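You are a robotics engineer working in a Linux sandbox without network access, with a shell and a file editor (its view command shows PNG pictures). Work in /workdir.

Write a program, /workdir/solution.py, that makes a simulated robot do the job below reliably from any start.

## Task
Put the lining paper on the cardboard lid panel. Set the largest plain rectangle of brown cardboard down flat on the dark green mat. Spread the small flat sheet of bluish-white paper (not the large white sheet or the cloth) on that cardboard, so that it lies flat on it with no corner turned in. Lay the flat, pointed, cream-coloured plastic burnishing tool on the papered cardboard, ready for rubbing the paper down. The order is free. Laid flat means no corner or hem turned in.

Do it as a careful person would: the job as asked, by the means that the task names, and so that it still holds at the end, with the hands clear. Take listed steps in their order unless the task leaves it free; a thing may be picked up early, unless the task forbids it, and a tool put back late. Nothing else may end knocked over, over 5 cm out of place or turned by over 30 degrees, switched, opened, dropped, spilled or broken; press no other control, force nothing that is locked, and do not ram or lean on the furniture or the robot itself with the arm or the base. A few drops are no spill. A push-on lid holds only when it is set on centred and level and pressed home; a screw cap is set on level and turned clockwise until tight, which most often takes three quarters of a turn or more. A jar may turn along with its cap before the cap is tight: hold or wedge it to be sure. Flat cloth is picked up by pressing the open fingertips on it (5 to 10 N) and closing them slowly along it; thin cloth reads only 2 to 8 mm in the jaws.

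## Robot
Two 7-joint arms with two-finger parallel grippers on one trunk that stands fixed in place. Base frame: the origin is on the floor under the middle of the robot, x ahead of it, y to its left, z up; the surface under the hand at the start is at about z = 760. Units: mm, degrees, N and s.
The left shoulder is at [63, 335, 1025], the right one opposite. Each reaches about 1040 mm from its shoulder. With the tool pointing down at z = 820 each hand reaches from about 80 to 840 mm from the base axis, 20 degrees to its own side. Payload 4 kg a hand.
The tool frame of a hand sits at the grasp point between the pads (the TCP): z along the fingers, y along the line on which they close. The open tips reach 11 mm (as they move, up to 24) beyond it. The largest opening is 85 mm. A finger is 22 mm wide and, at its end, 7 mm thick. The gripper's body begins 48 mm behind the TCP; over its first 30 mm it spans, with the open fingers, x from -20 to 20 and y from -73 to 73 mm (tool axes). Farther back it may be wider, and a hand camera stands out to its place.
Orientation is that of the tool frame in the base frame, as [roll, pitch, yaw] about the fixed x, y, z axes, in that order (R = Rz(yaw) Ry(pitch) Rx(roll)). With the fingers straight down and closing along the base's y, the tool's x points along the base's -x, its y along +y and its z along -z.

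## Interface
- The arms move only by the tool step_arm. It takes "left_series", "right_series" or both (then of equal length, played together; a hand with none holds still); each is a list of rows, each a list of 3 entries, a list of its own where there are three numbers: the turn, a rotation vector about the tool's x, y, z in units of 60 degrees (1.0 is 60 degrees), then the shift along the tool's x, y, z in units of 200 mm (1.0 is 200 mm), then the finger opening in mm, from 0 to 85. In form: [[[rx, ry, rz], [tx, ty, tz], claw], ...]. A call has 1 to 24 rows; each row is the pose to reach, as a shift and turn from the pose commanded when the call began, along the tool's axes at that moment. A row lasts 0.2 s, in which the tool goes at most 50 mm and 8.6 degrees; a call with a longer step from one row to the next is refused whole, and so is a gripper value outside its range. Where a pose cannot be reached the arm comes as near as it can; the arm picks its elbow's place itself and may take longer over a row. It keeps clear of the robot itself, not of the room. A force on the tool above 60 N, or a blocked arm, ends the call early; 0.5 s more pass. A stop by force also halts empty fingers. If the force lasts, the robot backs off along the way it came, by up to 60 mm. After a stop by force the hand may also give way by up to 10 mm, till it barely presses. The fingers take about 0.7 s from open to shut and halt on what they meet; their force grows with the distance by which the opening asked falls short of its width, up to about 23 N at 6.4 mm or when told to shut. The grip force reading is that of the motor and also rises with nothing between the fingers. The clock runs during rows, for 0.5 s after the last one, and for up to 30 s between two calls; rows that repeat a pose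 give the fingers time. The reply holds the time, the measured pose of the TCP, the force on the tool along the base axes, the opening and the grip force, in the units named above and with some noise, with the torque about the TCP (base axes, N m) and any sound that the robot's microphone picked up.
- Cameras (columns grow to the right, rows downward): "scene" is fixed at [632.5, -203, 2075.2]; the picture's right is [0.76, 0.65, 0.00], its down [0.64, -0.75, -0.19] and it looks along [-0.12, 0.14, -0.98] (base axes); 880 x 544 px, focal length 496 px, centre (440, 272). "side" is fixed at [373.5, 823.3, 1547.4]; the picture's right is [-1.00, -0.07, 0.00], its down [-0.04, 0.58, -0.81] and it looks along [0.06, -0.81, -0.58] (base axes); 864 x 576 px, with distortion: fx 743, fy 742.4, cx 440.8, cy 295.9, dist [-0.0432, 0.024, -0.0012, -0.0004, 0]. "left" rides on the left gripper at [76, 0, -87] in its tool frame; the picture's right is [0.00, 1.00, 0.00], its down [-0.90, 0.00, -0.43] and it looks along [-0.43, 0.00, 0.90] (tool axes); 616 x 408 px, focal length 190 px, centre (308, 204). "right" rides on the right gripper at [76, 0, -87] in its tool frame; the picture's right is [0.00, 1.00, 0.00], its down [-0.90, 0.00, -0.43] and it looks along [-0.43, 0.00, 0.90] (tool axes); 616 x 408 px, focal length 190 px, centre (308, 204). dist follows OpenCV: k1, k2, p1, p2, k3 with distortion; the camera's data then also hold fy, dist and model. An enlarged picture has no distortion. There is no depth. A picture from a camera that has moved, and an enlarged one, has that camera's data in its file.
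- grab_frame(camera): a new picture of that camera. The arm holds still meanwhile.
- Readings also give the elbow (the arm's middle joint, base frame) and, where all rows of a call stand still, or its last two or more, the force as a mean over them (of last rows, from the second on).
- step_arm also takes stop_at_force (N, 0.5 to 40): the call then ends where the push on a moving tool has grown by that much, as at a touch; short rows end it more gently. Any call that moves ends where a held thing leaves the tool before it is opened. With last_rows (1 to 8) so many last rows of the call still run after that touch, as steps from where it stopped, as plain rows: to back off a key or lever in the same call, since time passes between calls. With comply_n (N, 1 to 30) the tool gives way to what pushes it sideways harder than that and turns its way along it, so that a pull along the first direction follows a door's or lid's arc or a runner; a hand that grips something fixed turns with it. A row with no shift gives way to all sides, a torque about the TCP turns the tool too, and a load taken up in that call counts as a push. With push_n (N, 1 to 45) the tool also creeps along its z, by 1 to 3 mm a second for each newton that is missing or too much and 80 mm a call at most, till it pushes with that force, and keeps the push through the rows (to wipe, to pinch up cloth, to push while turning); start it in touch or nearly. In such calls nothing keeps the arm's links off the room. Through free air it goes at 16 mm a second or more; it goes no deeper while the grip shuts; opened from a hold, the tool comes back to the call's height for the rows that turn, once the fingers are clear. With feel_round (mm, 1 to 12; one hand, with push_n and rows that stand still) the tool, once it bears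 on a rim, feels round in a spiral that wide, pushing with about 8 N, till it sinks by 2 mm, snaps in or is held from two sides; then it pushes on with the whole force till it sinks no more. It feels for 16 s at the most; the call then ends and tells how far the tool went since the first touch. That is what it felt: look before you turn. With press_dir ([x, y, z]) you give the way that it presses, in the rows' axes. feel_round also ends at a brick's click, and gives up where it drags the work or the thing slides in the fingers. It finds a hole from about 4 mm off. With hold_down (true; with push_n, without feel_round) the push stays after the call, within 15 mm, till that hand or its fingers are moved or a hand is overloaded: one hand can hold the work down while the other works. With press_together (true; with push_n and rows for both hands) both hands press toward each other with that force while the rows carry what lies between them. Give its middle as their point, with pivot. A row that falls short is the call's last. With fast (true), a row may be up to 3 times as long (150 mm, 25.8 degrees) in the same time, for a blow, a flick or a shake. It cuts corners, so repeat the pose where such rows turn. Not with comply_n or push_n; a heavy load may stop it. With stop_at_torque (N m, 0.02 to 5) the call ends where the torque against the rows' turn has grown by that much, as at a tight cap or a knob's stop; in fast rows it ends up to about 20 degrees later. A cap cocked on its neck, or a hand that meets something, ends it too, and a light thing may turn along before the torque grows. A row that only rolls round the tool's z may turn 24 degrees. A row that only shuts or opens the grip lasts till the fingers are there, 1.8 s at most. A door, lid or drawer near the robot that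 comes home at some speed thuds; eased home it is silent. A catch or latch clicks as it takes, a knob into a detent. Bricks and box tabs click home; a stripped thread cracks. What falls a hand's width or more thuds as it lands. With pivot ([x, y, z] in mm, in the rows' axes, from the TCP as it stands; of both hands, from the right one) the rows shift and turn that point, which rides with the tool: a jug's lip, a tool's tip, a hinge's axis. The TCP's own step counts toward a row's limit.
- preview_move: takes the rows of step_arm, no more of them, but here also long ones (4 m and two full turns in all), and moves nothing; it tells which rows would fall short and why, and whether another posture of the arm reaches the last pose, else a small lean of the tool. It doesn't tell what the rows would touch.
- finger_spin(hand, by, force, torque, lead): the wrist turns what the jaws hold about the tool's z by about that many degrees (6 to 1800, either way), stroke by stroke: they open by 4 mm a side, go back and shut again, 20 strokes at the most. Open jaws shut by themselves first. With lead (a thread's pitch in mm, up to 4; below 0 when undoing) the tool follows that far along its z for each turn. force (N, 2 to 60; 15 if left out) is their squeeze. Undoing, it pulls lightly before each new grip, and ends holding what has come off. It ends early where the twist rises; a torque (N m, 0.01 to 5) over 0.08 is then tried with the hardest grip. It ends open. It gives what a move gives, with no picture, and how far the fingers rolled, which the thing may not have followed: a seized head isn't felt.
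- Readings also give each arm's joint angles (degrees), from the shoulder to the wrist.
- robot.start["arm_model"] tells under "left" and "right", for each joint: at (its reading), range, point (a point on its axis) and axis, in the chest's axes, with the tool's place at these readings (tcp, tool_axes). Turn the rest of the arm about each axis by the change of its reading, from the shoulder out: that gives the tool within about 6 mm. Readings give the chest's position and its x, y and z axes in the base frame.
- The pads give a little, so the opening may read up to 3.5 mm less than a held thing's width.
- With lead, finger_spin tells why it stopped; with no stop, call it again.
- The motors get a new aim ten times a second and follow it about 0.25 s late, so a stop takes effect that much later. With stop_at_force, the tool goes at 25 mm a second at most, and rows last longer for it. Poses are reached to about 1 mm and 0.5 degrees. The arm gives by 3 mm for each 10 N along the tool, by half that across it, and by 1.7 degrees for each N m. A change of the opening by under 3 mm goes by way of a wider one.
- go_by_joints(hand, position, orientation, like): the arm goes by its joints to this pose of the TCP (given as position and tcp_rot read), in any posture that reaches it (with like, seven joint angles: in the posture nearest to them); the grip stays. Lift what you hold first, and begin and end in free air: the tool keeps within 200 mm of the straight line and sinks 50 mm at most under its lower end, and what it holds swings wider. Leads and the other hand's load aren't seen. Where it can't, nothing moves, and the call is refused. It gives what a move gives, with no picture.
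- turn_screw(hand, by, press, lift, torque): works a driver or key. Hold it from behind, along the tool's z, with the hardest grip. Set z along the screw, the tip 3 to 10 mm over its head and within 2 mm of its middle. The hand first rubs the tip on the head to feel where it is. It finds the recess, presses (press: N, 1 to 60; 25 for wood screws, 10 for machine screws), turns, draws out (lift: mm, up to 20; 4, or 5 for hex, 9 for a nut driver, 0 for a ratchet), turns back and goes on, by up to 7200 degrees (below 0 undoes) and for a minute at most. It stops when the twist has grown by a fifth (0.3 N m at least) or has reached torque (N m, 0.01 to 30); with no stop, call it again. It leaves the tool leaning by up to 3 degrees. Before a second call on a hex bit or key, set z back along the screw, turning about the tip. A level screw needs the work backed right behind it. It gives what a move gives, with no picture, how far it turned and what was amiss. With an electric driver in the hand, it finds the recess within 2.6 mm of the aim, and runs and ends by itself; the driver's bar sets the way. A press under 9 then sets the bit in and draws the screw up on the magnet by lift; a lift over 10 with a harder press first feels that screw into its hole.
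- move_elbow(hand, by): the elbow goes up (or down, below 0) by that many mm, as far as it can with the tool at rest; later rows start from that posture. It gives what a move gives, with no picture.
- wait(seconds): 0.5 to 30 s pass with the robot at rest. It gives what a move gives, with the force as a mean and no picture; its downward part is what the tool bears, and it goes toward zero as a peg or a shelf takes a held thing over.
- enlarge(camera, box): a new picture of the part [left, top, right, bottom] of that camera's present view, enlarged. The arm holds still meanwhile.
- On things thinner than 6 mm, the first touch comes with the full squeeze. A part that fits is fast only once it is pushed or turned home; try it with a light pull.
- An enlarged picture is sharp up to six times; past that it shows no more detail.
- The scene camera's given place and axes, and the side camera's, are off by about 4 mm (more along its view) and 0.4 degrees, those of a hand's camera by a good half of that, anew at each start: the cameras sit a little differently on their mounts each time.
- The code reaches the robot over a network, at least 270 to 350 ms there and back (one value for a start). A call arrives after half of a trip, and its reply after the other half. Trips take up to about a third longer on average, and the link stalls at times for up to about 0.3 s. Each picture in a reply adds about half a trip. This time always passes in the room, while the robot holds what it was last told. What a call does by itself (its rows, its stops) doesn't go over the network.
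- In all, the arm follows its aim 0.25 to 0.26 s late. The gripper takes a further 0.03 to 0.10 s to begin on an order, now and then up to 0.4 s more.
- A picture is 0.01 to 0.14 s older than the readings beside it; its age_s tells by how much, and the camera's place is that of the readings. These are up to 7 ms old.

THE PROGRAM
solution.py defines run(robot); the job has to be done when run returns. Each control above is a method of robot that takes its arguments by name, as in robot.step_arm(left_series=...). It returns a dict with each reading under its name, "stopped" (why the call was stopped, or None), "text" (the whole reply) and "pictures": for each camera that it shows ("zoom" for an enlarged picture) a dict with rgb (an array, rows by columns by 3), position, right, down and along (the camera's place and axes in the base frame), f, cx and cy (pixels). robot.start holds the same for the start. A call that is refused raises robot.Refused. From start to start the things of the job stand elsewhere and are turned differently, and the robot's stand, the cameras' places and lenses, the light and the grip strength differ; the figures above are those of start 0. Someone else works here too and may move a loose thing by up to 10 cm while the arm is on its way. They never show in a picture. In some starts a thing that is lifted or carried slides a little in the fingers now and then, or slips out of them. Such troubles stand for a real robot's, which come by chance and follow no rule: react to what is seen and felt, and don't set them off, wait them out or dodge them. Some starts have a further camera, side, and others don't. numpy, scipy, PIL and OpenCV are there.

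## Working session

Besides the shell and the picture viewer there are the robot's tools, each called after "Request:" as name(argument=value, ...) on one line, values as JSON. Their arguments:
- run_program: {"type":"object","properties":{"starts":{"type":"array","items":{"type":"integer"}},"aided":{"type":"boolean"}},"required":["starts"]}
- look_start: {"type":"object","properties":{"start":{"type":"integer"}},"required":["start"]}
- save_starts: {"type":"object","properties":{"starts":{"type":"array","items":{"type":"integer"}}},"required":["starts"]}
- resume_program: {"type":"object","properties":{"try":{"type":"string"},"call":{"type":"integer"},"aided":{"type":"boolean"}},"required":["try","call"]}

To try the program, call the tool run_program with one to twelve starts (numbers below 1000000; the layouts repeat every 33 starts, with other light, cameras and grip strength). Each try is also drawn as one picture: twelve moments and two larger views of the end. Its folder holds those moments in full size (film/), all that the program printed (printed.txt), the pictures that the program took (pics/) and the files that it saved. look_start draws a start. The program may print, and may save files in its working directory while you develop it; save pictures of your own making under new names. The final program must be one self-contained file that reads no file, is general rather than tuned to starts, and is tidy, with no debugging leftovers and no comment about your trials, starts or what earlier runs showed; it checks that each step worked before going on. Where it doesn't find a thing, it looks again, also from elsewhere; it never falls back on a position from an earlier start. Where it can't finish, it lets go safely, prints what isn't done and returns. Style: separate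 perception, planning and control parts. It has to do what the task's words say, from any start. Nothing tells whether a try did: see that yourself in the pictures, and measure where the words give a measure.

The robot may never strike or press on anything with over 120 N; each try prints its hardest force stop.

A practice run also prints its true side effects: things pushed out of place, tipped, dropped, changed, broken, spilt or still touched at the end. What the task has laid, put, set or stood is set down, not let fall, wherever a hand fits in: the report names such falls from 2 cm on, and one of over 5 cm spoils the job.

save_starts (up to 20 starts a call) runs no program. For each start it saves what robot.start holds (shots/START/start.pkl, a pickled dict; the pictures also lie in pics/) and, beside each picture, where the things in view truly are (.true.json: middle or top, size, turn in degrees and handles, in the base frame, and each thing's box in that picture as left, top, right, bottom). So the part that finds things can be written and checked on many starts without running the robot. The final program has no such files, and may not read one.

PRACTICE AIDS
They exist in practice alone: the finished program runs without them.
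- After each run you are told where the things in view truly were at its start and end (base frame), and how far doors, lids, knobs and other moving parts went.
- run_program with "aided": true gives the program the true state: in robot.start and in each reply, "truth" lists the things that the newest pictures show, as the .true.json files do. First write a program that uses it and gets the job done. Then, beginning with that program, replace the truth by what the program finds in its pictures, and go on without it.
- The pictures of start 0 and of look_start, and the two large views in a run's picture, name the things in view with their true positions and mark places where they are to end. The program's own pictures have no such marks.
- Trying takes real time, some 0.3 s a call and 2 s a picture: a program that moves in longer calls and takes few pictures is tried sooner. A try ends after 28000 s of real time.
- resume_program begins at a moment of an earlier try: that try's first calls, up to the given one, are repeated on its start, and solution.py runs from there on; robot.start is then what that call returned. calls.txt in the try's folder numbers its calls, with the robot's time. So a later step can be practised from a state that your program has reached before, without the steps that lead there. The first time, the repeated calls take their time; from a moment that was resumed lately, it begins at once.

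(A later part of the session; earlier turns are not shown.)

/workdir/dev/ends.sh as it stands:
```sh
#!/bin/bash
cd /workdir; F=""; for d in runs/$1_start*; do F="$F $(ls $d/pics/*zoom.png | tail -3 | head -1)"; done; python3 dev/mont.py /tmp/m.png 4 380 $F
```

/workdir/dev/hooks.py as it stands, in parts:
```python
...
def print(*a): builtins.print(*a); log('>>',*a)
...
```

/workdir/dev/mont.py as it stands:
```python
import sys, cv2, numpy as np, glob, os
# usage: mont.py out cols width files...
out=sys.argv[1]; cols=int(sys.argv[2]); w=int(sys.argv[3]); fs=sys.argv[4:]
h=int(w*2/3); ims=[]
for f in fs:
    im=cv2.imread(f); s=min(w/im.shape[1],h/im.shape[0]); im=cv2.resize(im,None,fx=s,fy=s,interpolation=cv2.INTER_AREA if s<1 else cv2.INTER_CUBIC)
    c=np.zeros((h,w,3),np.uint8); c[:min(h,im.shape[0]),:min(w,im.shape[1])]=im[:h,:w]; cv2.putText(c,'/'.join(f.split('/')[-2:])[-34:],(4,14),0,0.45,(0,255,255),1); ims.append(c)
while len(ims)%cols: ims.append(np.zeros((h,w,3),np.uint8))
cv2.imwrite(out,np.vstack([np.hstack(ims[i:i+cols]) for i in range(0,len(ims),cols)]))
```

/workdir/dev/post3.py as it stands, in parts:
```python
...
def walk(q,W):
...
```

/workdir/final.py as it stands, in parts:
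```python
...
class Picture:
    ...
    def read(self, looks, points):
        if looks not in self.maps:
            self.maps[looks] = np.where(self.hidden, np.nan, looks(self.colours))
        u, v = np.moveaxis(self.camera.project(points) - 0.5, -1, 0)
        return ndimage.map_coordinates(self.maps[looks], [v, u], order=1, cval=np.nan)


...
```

View /tmp/m.png

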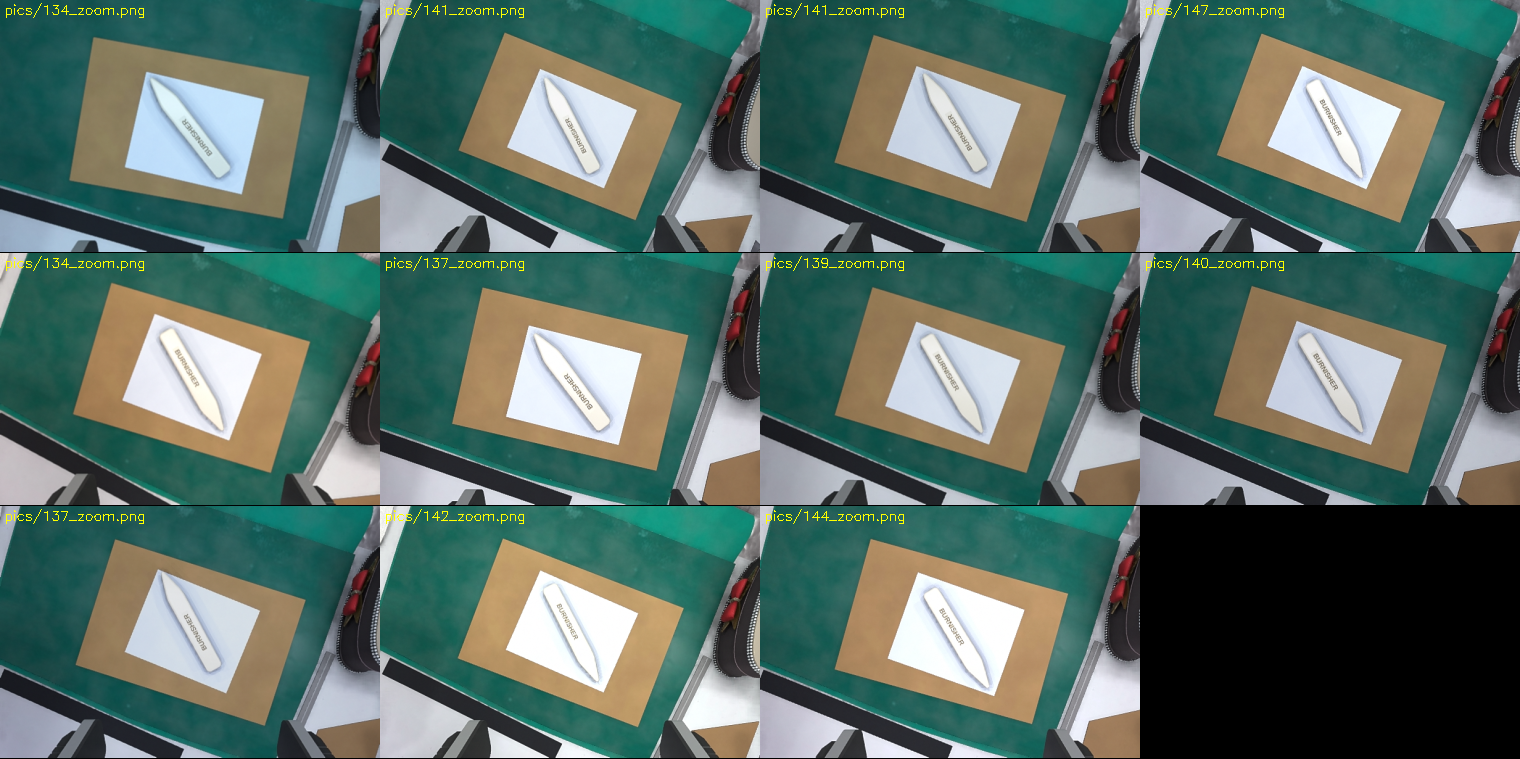

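Request:
run_program(starts=[153,154,155,156,157,159,160,162,163,164])

```text
start 153: the program ran to its end; ended at 238 s after 113 calls; force stops 0; side effects: none; picture: runs/027_start153/film.png
truly, at the start (base frame, mm): lid panel middle [519.0, 180.0, 909.0], turned 0.0 degrees; craft mat middle [829.0, -114.0, 764.0], turned -90.0 degrees; lining paper middle [510.0, -150.0, 760.0]; lid panel top [519.0, 180.0, 911.0], turned 0.0 degrees; burnisher middle [312.0, -268.0, 764.0], turned -112.0 degrees; keepsake box lid middle [547.0, 180.0, 888.0], turned to -0.0 degrees (shut 0.0, open 110.0); keepsake box middle [551.0, 180.0, 822.0], turned -90.0 degrees; keepsake box drawer middle [533.0, 180.0, 782.0], slid to -0.0 (shut 0.0, open 95.0); foam strip middle [664.0, -63.0, 761.0], turned 84.0 degrees
truly, at the end (base frame, mm): lid panel middle [812.0, -153.0, 767.0], turned -91.0 degrees; craft mat middle [829.0, -114.0, 764.0], turned -90.0 degrees; lining paper middle [814.0, -153.0, 769.0]; lid panel top [812.0, -153.0, 768.0], turned -91.0 degrees; burnisher middle [816.0, -149.0, 773.0], turned 49.0 degrees; foam strip middle [664.0, -63.0, 761.0], turned 84.0 degrees; desk pad middle [857.0, -113.0, 768.0], turned -90.0 degrees; straightedge middle [746.0, -339.0, 761.0], turned 174.0 degrees; cardboard offcut middle [699.0, -409.0, 761.0], turned -90.0 degrees; glitter lid middle [921.0, -380.0, 829.0], turned -90.0 degrees; white paint cap middle [682.0, -479.0, 824.0], turned 130.0 degrees; trinket box middle [921.0, -375.0, 797.0], turned -90.0 degrees; lime paint cap middle [654.0, -477.0, 806.0], turned 140.0 degrees; paint bottle middle [682.0, -479.0, 793.0], turned 130.0 degrees; red lid middle [787.0, -494.0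, 826.0], turned -90.0 degrees; paint bottle middle [654.0, -477.0, 784.0], turned 140.0 degrees
truly, parts that move: keepsake box lid turns from 0 (shut) to 110 (open) degrees: -0 at the start, -0 to -0 on the way, -0 at the end; keepsake box drawer slides from 0 (shut) to 95 (open) mm: -0 at the start, -0 to -0 on the way, 0 at the end; punch lever turns from 0 (shut) to 26 (open) degrees: -0 at the start, -0 to -0 on the way, -0 at the end
Done: the panel is on the mat, the paper on the panel and the burnisher on the paper.

start 154: the program ran to its end; ended at 246 s after 119 calls; force stops 0; side effects: none; picture: runs/027_start154/film.png
truly, at the start (base frame, mm): lid panel middle [469.0, 230.0, 909.0], turned 0.0 degrees; craft mat middle [779.0, -64.0, 764.0], turned -90.0 degrees; lining paper middle [460.0, -100.0, 760.0]; lid panel top [469.0, 230.0, 911.0], turned 0.0 degrees; burnisher middle [396.0, -558.0, 764.0], turned 72.0 degrees; keepsake box lid middle [497.0, 230.0, 888.0], turned to -0.0 degrees (shut 0.0, open 110.0); keepsake box middle [501.0, 230.0, 822.0], turned -90.0 degrees; keepsake box drawer middle [483.0, 230.0, 782.0], slid to -0.0 (shut 0.0, open 95.0)
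truly, at the end (base frame, mm): lid panel middle [752.0, -113.0, 767.0], turned -90.0 degrees; craft mat middle [779.0, -64.0, 764.0], turned -90.0 degrees; lining paper middle [749.0, -121.0, 769.0]; lid panel top [752.0, -113.0, 768.0], turned -90.0 degrees; burnisher middle [745.0, -123.0, 773.0], turned -132.0 degrees; foam strip middle [614.0, -13.0, 761.0], turned 84.0 degrees; straightedge middle [696.0, -289.0, 761.0], turned 174.0 degrees; desk pad middle [807.0, -63.0, 768.0], turned -90.0 degrees; cardboard offcut middle [649.0, -359.0, 761.0], turned -90.0 degrees; white paint cap middle [632.0, -429.0, 824.0], turned 130.0 degrees; glitter lid middle [871.0, -330.0, 829.0], turned -90.0 degrees; lime paint cap middle [604.0, -427.0, 806.0], turned 140.0 degrees; paint bottle middle [632.0, -429.0, 793.0], turned 130.0 degrees; trinket box middle [871.0, -325.0, 797.0], turned -90.0 degrees; bow middle [489.0, -362.0, 765.0], turned -95.0 degrees; paint bottle middle [604.0, -427.0, 784.0], turned 140.0 degrees
truly, parts that move: keepsake box lid turns from 0 (shut) to 110 (open) degrees: -0 at the start, -0 to -0 on the way, -0 at the end; keepsake box drawer slides from 0 (shut) to 95 (open) mm: -0 at the start, -0 to -0 on the way, 0 at the end; punch lever turns from 0 (shut) to 26 (open) degrees: -0 at the start, -0 to -0 on the way, -0 at the end
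Done: the panel is on the mat, the paper on the panel and the burnisher on the paper.

start 155: the program ran to its end; ended at 237 s after 115 calls; force stops 0; side effects: none; picture: runs/027_start155/film.png
truly, at the start (base frame, mm): lid panel middle [519.0, 230.0, 909.0], turned 0.0 degrees; craft mat middle [829.0, -63.0, 764.0], turned -90.0 degrees; lining paper middle [510.0, -100.0, 760.0]; lid panel top [519.0, 230.0, 911.0], turned 0.0 degrees; burnisher middle [437.0, -252.0, 764.0], turned 39.0 degrees; keepsake box lid middle [547.0, 230.0, 888.0], turned to -0.0 degrees (shut 0.0, open 110.0); keepsake box middle [551.0, 230.0, 822.0], turned -90.0 degrees
truly, at the end (base frame, mm): lid panel middle [805.0, -105.0, 767.0], turned -90.0 degrees; craft mat middle [829.0, -63.0, 764.0], turned -90.0 degrees; lining paper middle [802.0, -110.0, 769.0]; lid panel top [805.0, -105.0, 768.0], turned -90.0 degrees; burnisher middle [798.0, -111.0, 773.0], turned -131.0 degrees; foam strip middle [664.0, -13.0, 761.0], turned 84.0 degrees; straightedge middle [746.0, -289.0, 761.0], turned 174.0 degrees; desk pad middle [857.0, -62.0, 768.0], turned -90.0 degrees; cardboard offcut middle [699.0, -359.0, 761.0], turned -90.0 degrees; white paint cap middle [682.0, -429.0, 824.0], turned 130.0 degrees; glitter lid middle [921.0, -330.0, 829.0], turned -90.0 degrees; lime paint cap middle [654.0, -427.0, 806.0], turned 140.0 degrees; trinket box middle [921.0, -324.0, 797.0], turned -90.0 degrees; paint bottle middle [682.0, -429.0, 793.0], turned 130.0 degrees; bow middle [539.0, -362.0, 765.0], turned -95.0 degrees; paint bottle middle [654.0, -427.0, 784.0], turned 140.0 degrees
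truly, parts that move: keepsake box lid turns from 0 (shut) to 110 (open) degrees: -0 at the start, -0 to -0 on the way, -0 at the end; punch lever turns from 0 (shut) to 26 (open) degrees: -0 at the start, -0 to -0 on the way, -0 at the end; keepsake box drawer slides from 0 (shut) to 95 (open) mm: -0 at the start, -0 to -0 on the way, 0 at the end
Done: the panel is on the mat, the paper on the panel and the burnisher on the paper.

start 156: the program ran to its end; ended at 245 s after 117 calls; force stops 0; side effects: none; picture: runs/027_start156/film.png
truly, at the start (base frame, mm): lid panel middle [469.0, 230.0, 909.0], turned 0.0 degrees; craft mat middle [779.0, -64.0, 764.0], turned -90.0 degrees; lining paper middle [460.0, -100.0, 760.0]; lid panel top [469.0, 230.0, 911.0], turned 0.0 degrees; burnisher middle [260.0, -231.0, 764.0], turned 174.0 degrees; keepsake box lid middle [497.0, 230.0, 888.0], turned to -0.0 degrees (shut 0.0, open 110.0); keepsake box middle [501.0, 230.0, 822.0], turned -90.0 degrees
truly, at the end (base frame, mm): lid panel middle [760.0, -108.0, 767.0], turned -90.0 degrees; craft mat middle [779.0, -64.0, 764.0], turned -90.0 degrees; lining paper middle [759.0, -110.0, 769.0]; lid panel top [760.0, -108.0, 768.0], turned -90.0 degrees; burnisher middle [762.0, -107.0, 773.0], turned 46.0 degrees; foam strip middle [614.0, -13.0, 761.0], turned 84.0 degrees; straightedge middle [696.0, -289.0, 761.0], turned 174.0 degrees; desk pad middle [807.0, -63.0, 768.0], turned -90.0 degrees; cardboard offcut middle [649.0, -359.0, 761.0], turned -90.0 degrees; glitter lid middle [871.0, -330.0, 829.0], turned -90.0 degrees; white paint cap middle [632.0, -429.0, 824.0], turned 130.0 degrees; lime paint cap middle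 [604.0, -427.0, 806.0], turned 140.0 degrees; trinket box middle [871.0, -325.0, 797.0], turned -90.0 degrees; paint bottle middle [632.0, -429.0, 793.0], turned 130.0 degrees; red lid middle [737.0, -444.0, 826.0], turned -90.0 degrees; paint bottle middle [604.0, -427.0, 784.0], turned 140.0 degrees
truly, parts that move: keepsake box lid turns from 0 (shut) to 110 (open) degrees: -0 at the start, -0 to -0 on the way, -0 at the end; punch lever turns from 0 (shut) to 26 (open) degrees: -0 at the start, -0 to -0 on the way, -0 at the end; keepsake box drawer slides from 0 (shut) to 95 (open) mm: -0 at the start, -0 to -0 on the way, 0 at the end
Done: the panel is on the mat, the paper on the panel and the burnisher on the paper.

start 157: the program ran to its end; ended at 246 s after 125 calls; force stops 0; side effects: none; picture: runs/027_start157/film.png
truly, at the start (base frame, mm): lid panel middle [519.0, 280.0, 909.0], turned 0.0 degrees; craft mat middle [829.0, -14.0, 764.0], turned -90.0 degrees; lining paper middle [510.0, -50.0, 760.0]; lid panel top [519.0, 280.0, 911.0], turned 0.0 degrees; burnisher middle [447.0, -367.0, 764.0], turned -107.0 degrees; keepsake box lid middle [547.0, 280.0, 888.0], turned to -0.0 degrees (shut 0.0, open 110.0); keepsake box middle [551.0, 280.0, 822.0], turned -90.0 degrees; keepsake box drawer middle [533.0, 280.0, 782.0], slid to -0.0 (shut 0.0, open 95.0); bow middle [539.0, -312.0, 765.0], turned -95.0 degrees; foam strip middle [664.0, 37.0, 761.0], turned 84.0 degrees
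truly, at the end (base frame, mm): lid panel middle [810.0, -55.0, 767.0], turned -91.0 degrees; craft mat middle [829.0, -14.0, 764.0], turned -90.0 degrees; lining paper middle [805.0, -54.0, 769.0]; lid panel top [810.0, -55.0, 768.0], turned -91.0 degrees; burnisher middle [803.0, -55.0, 773.0], turned -133.0 degrees; foam strip middle [664.0, 37.0, 761.0], turned 84.0 degrees; straightedge middle [746.0, -239.0, 761.0], turned 174.0 degrees; desk pad middle [857.0, -13.0, 768.0], turned -90.0 degrees; cardboard offcut middle [699.0, -309.0, 761.0], turned -90.0 degrees; glitter lid middle [921.0, -280.0, 829.0], turned -90.0 degrees; white paint cap middle [682.0, -379.0, 824.0], turned 130.0 degrees; trinket box middle [921.0, -275.0, 797.0], turned -90.0 degrees; lime paint cap middle [654.0, -377.0, 806.0], turned 140.0 degrees; paint bottle middle [682.0, -379.0, 793.0], turned 130.0 degrees; keepsake box lid middle [547.0, 280.0, 888.0], turned to -0.0 degrees (shut 0.0, open 110.0); red lid middle [787.0, -394.0, 826.0], turned -90.0 degrees
truly, parts that move: keepsake box lid turns from 0 (shut) to 110 (open) degrees: -0 at the start, -0 to -0 on the way, -0 at the end; keepsake box drawer slides from 0 (shut) to 95 (open) mm: -0 at the start, -0 to -0 on the way, 0 at the end
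Done: the panel is on the mat, the paper on the panel and the burnisher on the paper.

start 159: the program ran to its end; ended at 231 s after 109 calls; force stops 0; side effects: none; picture: runs/027_start159/film.png
truly, at the start (base frame, mm): lid panel middle [469.0, 280.0, 909.0], turned 0.0 degrees; craft mat middle [779.0, -14.0, 764.0], turned -90.0 degrees; lining paper middle [460.0, -50.0, 760.0]; lid panel top [469.0, 280.0, 911.0], turned 0.0 degrees; burnisher middle [338.0, -230.0, 764.0], turned 113.0 degrees; keepsake box lid middle [497.0, 280.0, 888.0], turned to -0.0 degrees (shut 0.0, open 110.0); keepsake box middle [501.0, 280.0, 822.0], turned -90.0 degrees; keepsake box drawer middle [483.0, 280.0, 782.0], slid to -0.0 (shut 0.0, open 95.0)
truly, at the end (base frame, mm): lid panel middle [763.0, -47.0, 767.0], turned -90.0 degrees; craft mat middle [779.0, -14.0, 764.0], turned -90.0 degrees; lining paper middle [762.0, -46.0, 769.0]; lid panel top [763.0, -47.0, 768.0], turned -90.0 degrees; burnisher middle [766.0, -41.0, 773.0], turned 49.0 degrees; foam strip middle [614.0, 37.0, 761.0], turned 84.0 degrees; desk pad middle [807.0, -13.0, 768.0], turned -90.0 degrees; straightedge middle [696.0, -239.0, 761.0], turned 174.0 degrees; glitter lid middle [871.0, -280.0, 829.0], turned -90.0 degrees; cardboard offcut middle [649.0, -309.0, 761.0], turned -90.0 degrees; white paint cap middle [632.0, -379.0, 824.0], turned 130.0 degrees; trinket box middle [871.0, -275.0, 797.0], turned -90.0 degrees; keepsake box lid middle [497.0, 280.0, 888.0], turned to -0.0 degrees (shut 0.0, open 110.0); lime paint cap middle [604.0, -377.0, 806.0], turned 140.0 degrees; paint bottle middle [632.0, -379.0, 793.0], turned 130.0 degrees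; red lid middle [737.0, -394.0, 826.0], turned -90.0 degrees
truly, parts that move: keepsake box lid turns from 0 (shut) to 110 (open) degrees: -0 at the start, -0 to -0 on the way, -0 at the end; keepsake box drawer slides from 0 (shut) to 95 (open) mm: -0 at the start, -0 to -0 on the way, 0 at the end
Done: the panel is on the mat, the paper on the panel and the burnisher on the paper.

start 160: the program ran to its end; ended at 230 s after 112 calls; force stops 0; side effects: none; picture: runs/027_start160/film.png
truly, at the start (base frame, mm): lid panel middle [469.0, 180.0, 909.0], turned 0.0 degrees; craft mat middle [779.0, -114.0, 764.0], turned -90.0 degrees; lining paper middle [460.0, -150.0, 760.0]; lid panel top [469.0, 180.0, 911.0], turned 0.0 degrees; burnisher middle [426.0, -312.0, 764.0], turned -79.0 degrees; keepsake box lid middle [497.0, 180.0, 888.0], turned to -0.0 degrees (shut 0.0, open 110.0); keepsake box middle [501.0, 180.0, 822.0], turned -90.0 degrees
truly, at the end (base frame, mm): lid panel middle [763.0, -168.0, 767.0], turned -91.0 degrees; craft mat middle [779.0, -114.0, 764.0], turned -90.0 degrees; lining paper middle [762.0, -172.0, 769.0]; lid panel top [763.0, -168.0, 768.0], turned -91.0 degrees; burnisher middle [766.0, -169.0, 773.0], turned 49.0 degrees; straightedge middle [696.0, -339.0, 761.0], turned 174.0 degrees; foam strip middle [614.0, -63.0, 761.0], turned 84.0 degrees; desk pad middle [807.0, -113.0, 768.0], turned -90.0 degrees; cardboard offcut middle [649.0, -409.0, 761.0], turned -90.0 degrees; glitter lid middle [871.0, -380.0, 829.0], turned -90.0 degrees; white paint cap middle [632.0, -479.0, 824.0], turned 130.0 degrees; lime paint cap middle [604.0, -477.0, 806.0], turned 140.0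 degrees; trinket box middle [871.0, -375.0, 797.0], turned -90.0 degrees; paint bottle middle [632.0, -479.0, 793.0], turned 130.0 degrees; red lid middle [737.0, -494.0, 826.0], turned -90.0 degrees; paint bottle middle [604.0, -477.0, 784.0], turned 140.0 degrees
truly, parts that move: keepsake box lid turns from 0 (shut) to 110 (open) degrees: -0 at the start, -0 to -0 on the way, -0 at the end; punch lever turns from 0 (shut) to 26 (open) degrees: -0 at the start, -0 to -0 on the way, -0 at the end; keepsake box drawer slides from 0 (shut) to 95 (open) mm: -0 at the start, -0 to -0 on the way, -0 at the end
Done: the panel is on the mat, the paper on the panel and the burnisher on the paper.

start 162: the program ran to its end; ended at 254 s after 117 calls; force stops 0; side effects: none; picture: runs/027_start162/film.png
truly, at the start (base frame, mm): lid panel middle [469.0, 230.0, 909.0], turned 0.0 degrees; craft mat middle [779.0, -64.0, 764.0], turned -90.0 degrees; lining paper middle [460.0, -100.0, 760.0]; lid panel top [469.0, 230.0, 911.0], turned 0.0 degrees; burnisher middle [382.0, -409.0, 764.0], turned 167.0 degrees; keepsake box lid middle [497.0, 230.0, 888.0], turned to -0.0 degrees (shut 0.0, open 110.0); bow middle [489.0, -362.0, 765.0], turned -95.0 degrees; foam strip middle [614.0, -13.0, 761.0], turned 84.0 degrees; keepsake box middle [501.0, 230.0, 822.0], turned -90.0 degrees; lime paint cap middle [604.0, -427.0, 806.0], turned 140.0 degrees; white paint cap middle [632.0, -429.0, 824.0], turned 130.0 degrees
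truly, at the end (base frame, mm): lid panel middle [757.0, -104.0, 767.0], turned -90.0 degrees; craft mat middle [779.0, -64.0, 764.0], turned -90.0 degrees; lining paper middle [756.0, -106.0, 769.0]; lid panel top [757.0, -104.0, 768.0], turned -90.0 degrees; burnisher middle [761.0, -99.0, 773.0], turned 46.0 degrees; foam strip middle [614.0, -13.0, 761.0], turned 84.0 degrees; straightedge middle [696.0, -289.0, 761.0], turned 174.0 degrees; desk pad middle [807.0, -63.0, 768.0], turned -90.0 degrees; cardboard offcut middle [649.0, -359.0, 761.0], turned -90.0 degrees; glitter lid middle [871.0, -330.0, 829.0], turned -90.0 degrees; white paint cap middle [632.0, -429.0, 824.0], turned 130.0 degrees; lime paint cap middle [604.0, -427.0, 806.0], turned 140.0 degrees; trinket box middle [871.0, -325.0, 797.0], turned -90.0 degrees; paint bottle middle [632.0, -429.0, 793.0], turned 130.0 degrees; red lid middle [737.0, -444.0, 826.0], turned -90.0 degrees; bow middle [489.0, -362.0, 765.0], turned -95.0 degrees
truly, parts that move: keepsake box lid turns from 0 (shut) to 110 (open) degrees: -0 at the start, -0 to -0 on the way, -0 at the end; punch lever turns from 0 (shut) to 26 (open) degrees: -0 at the start, -0 to -0 on the way, -0 at the end; keepsake box drawer slides from 0 (shut) to 95 (open) mm: -0 at the start, -0 to -0 on the way, 0 at the end
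Done: the panel is on the mat, the paper on the panel and the burnisher on the paper.

start 163: the program ran to its end; ended at 246 s after 118 calls; force stops 0; side effects: none; picture: runs/027_start163/film.png
truly, at the start (base frame, mm): lid panel middle [469.0, 230.0, 909.0], turned 0.0 degrees; craft mat middle [779.0, -63.0, 764.0], turned -90.0 degrees; lining paper middle [460.0, -100.0, 760.0]; lid panel top [469.0, 230.0, 911.0], turned 0.0 degrees; burnisher middle [299.0, -296.0, 764.0], turned 29.0 degrees; keepsake box lid middle [497.0, 230.0, 888.0], turned to -0.0 degrees (shut 0.0, open 110.0); foam strip middle [614.0, -13.0, 761.0], turned 84.0 degrees; bow middle [489.0, -362.0, 765.0], turned -95.0 degrees
truly, at the end (base frame, mm): lid panel middle [754.0, -109.0, 767.0], turned -93.0 degrees; craft mat middle [779.0, -63.0, 764.0], turned -90.0 degrees; lining paper middle [758.0, -110.0, 769.0]; lid panel top [754.0, -109.0, 768.0], turned -93.0 degrees; burnisher middle [752.0, -116.0, 773.0], turned -135.0 degrees; foam strip middle [614.0, -13.0, 761.0], turned 84.0 degrees; straightedge middle [696.0, -289.0, 761.0], turned 174.0 degrees; desk pad middle [807.0, -62.0, 768.0], turned -90.0 degrees; cardboard offcut middle [649.0, -359.0, 761.0], turned -90.0 degrees; glitter lid middle [871.0, -330.0, 829.0], turned -90.0 degrees; white paint cap middle [632.0, -429.0, 824.0], turned 130.0 degrees; trinket box middle [871.0, -324.0, 797.0], turned -90.0 degrees; lime paint cap middle [604.0, -427.0, 806.0], turned 140.0 degrees; paint bottle middle [632.0, -429.0, 793.0], turned 130.0 degrees; red lid middle [737.0, -444.0, 826.0], turned -90.0 degrees; paint bottle middle [604.0, -427.0, 784.0], turned 140.0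 degrees
truly, parts that move: keepsake box lid turns from 0 (shut) to 110 (open) degrees: -0 at the start, -0 to -0 on the way, -0 at the end; punch lever turns from 0 (shut) to 26 (open) degrees: -0 at the start, -0 to -0 on the way, -0 at the end; keepsake box drawer slides from 0 (shut) to 95 (open) mm: -0 at the start, -0 to -0 on the way, 0 at the end
Done: the panel is on the mat, the paper on the panel and the burnisher on the paper.

start 164: the program ran to its end; ended at 241 s after 117 calls; force stops 0; side effects: none; picture: runs/027_start164/film.png
truly, at the start (base frame, mm): lid panel middle [519.0, 180.0, 909.0], turned 0.0 degrees; craft mat middle [829.0, -114.0, 764.0], turned -90.0 degrees; lining paper middle [510.0, -150.0, 760.0]; lid panel top [519.0, 180.0, 911.0], turned 0.0 degrees; burnisher middle [383.0, -545.0, 764.0], turned -3.0 degrees; keepsake box lid middle [547.0, 180.0, 888.0], turned to -0.0 degrees (shut 0.0, open 110.0); keepsake box middle [551.0, 180.0, 822.0], turned -90.0 degrees; keepsake box drawer middle [533.0, 180.0, 782.0], slid to -0.0 (shut 0.0, open 95.0)
truly, at the end (base frame, mm): lid panel middle [806.0, -160.0, 767.0], turned -90.0 degrees; craft mat middle [829.0, -114.0, 764.0], turned -90.0 degrees; lining paper middle [801.0, -164.0, 769.0]; lid panel top [806.0, -160.0, 768.0], turned -90.0 degrees; burnisher middle [803.0, -164.0, 773.0], turned -132.0 degrees; foam strip middle [664.0, -63.0, 761.0], turned 84.0 degrees; straightedge middle [746.0, -339.0, 761.0], turned 174.0 degrees; desk pad middle [857.0, -113.0, 768.0], turned -90.0 degrees; cardboard offcut middle [699.0, -409.0, 761.0], turned -90.0 degrees; glitter lid middle [921.0, -380.0, 829.0], turned -90.0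 degrees; white paint cap middle [682.0, -479.0, 824.0], turned 130.0 degrees; lime paint cap middle [654.0, -477.0, 806.0], turned 140.0 degrees; trinket box middle [921.0, -375.0, 797.0], turned -90.0 degrees; paint bottle middle [682.0, -479.0, 793.0], turned 130.0 degrees; bow middle [539.0, -412.0, 765.0], turned -95.0 degrees; red lid middle [787.0, -494.0, 826.0], turned -90.0 degrees
truly, parts that move: keepsake box lid turns from 0 (shut) to 110 (open) degrees: -0 at the start, -0 to -0 on the way, -0 at the end; keepsake box drawer slides from 0 (shut) to 95 (open) mm: -0 at the start, -0 to -0 on the way, -0 at the end; punch lever turns from 0 (shut) to 26 (open) degrees: -0 at the start, -0 to -0 on the way, -0 at the end
Done: the panel is on the mat, the paper on the panel and the burnisher on the paper.
```

```bash
cd /workdir; dev/ends.sh 027; cmp final.py solution.py && cmp solution.py dev/sol_025.py && echo same; grep -c Trouble runs/02[567]_*/printed.txt | grep -v ":0"; grep -n "open(\|truth\|print(" solution.py; python3 - <<'E'
import ast,re,collections
s=open('solution.py').read(); t=ast.parse(s)
names=[n.name for n in ast.walk(t) if isinstance(n,(ast.FunctionDef,ast.ClassDef))]+[x.id for n in t.body if isinstance(n,ast.Assign) for x in n.targets if isinstance(x,ast.Name)]
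print([n for n in names if len(re.findall(r'\b'+n+r'\b',s))<2 and not n.startswith('__')])
E
```

```text
same
973:                    print("Done: the panel is on the mat, the paper on the panel and the burnisher on the paper.")
978:                print(f"Trouble: {trouble}.")
980:        print("Not done:", "; ".join(step.words for step in to_do))
1265:            print(f"Trouble while getting clear: {trouble}.")
[]
```

View /tmp/m.png

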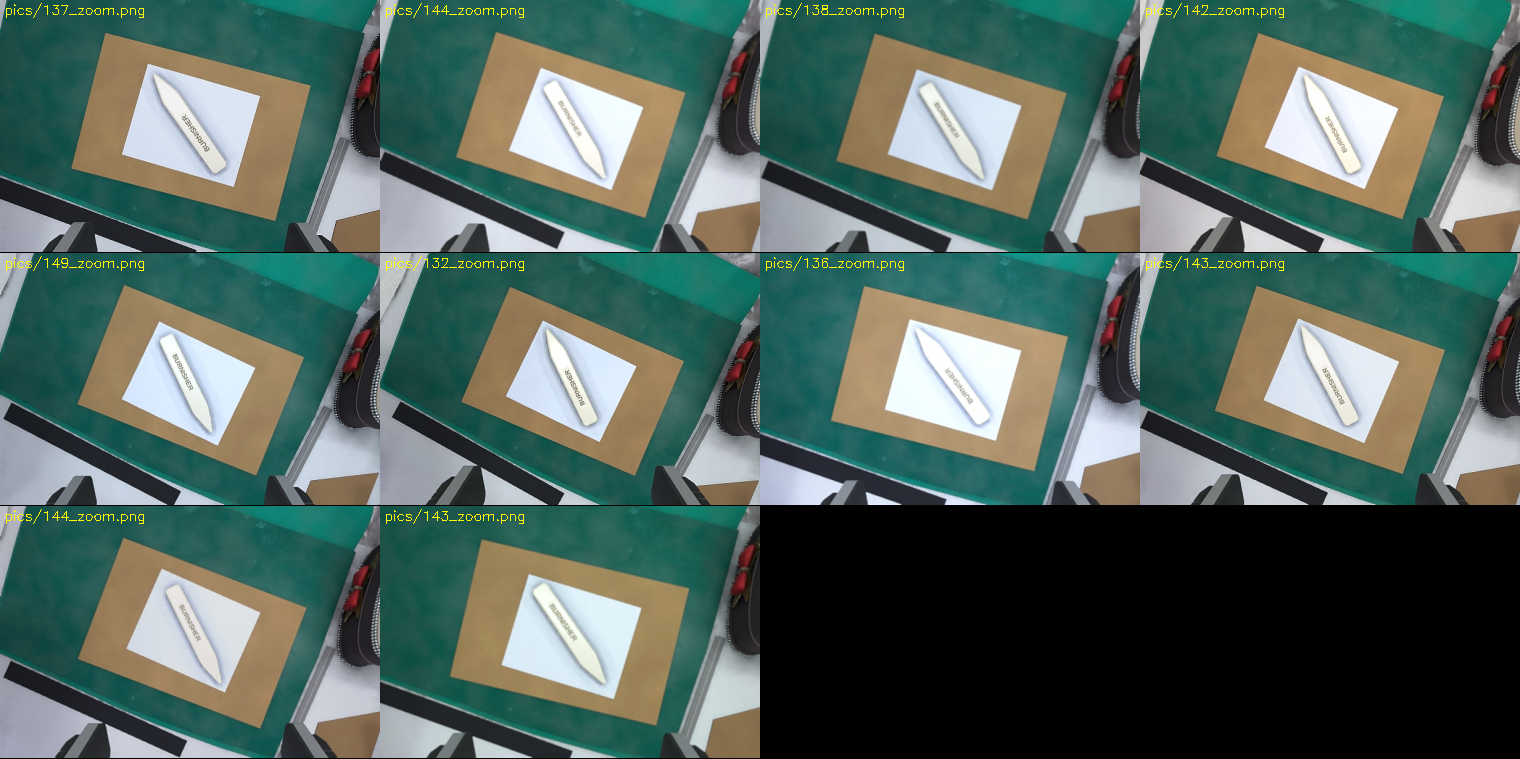

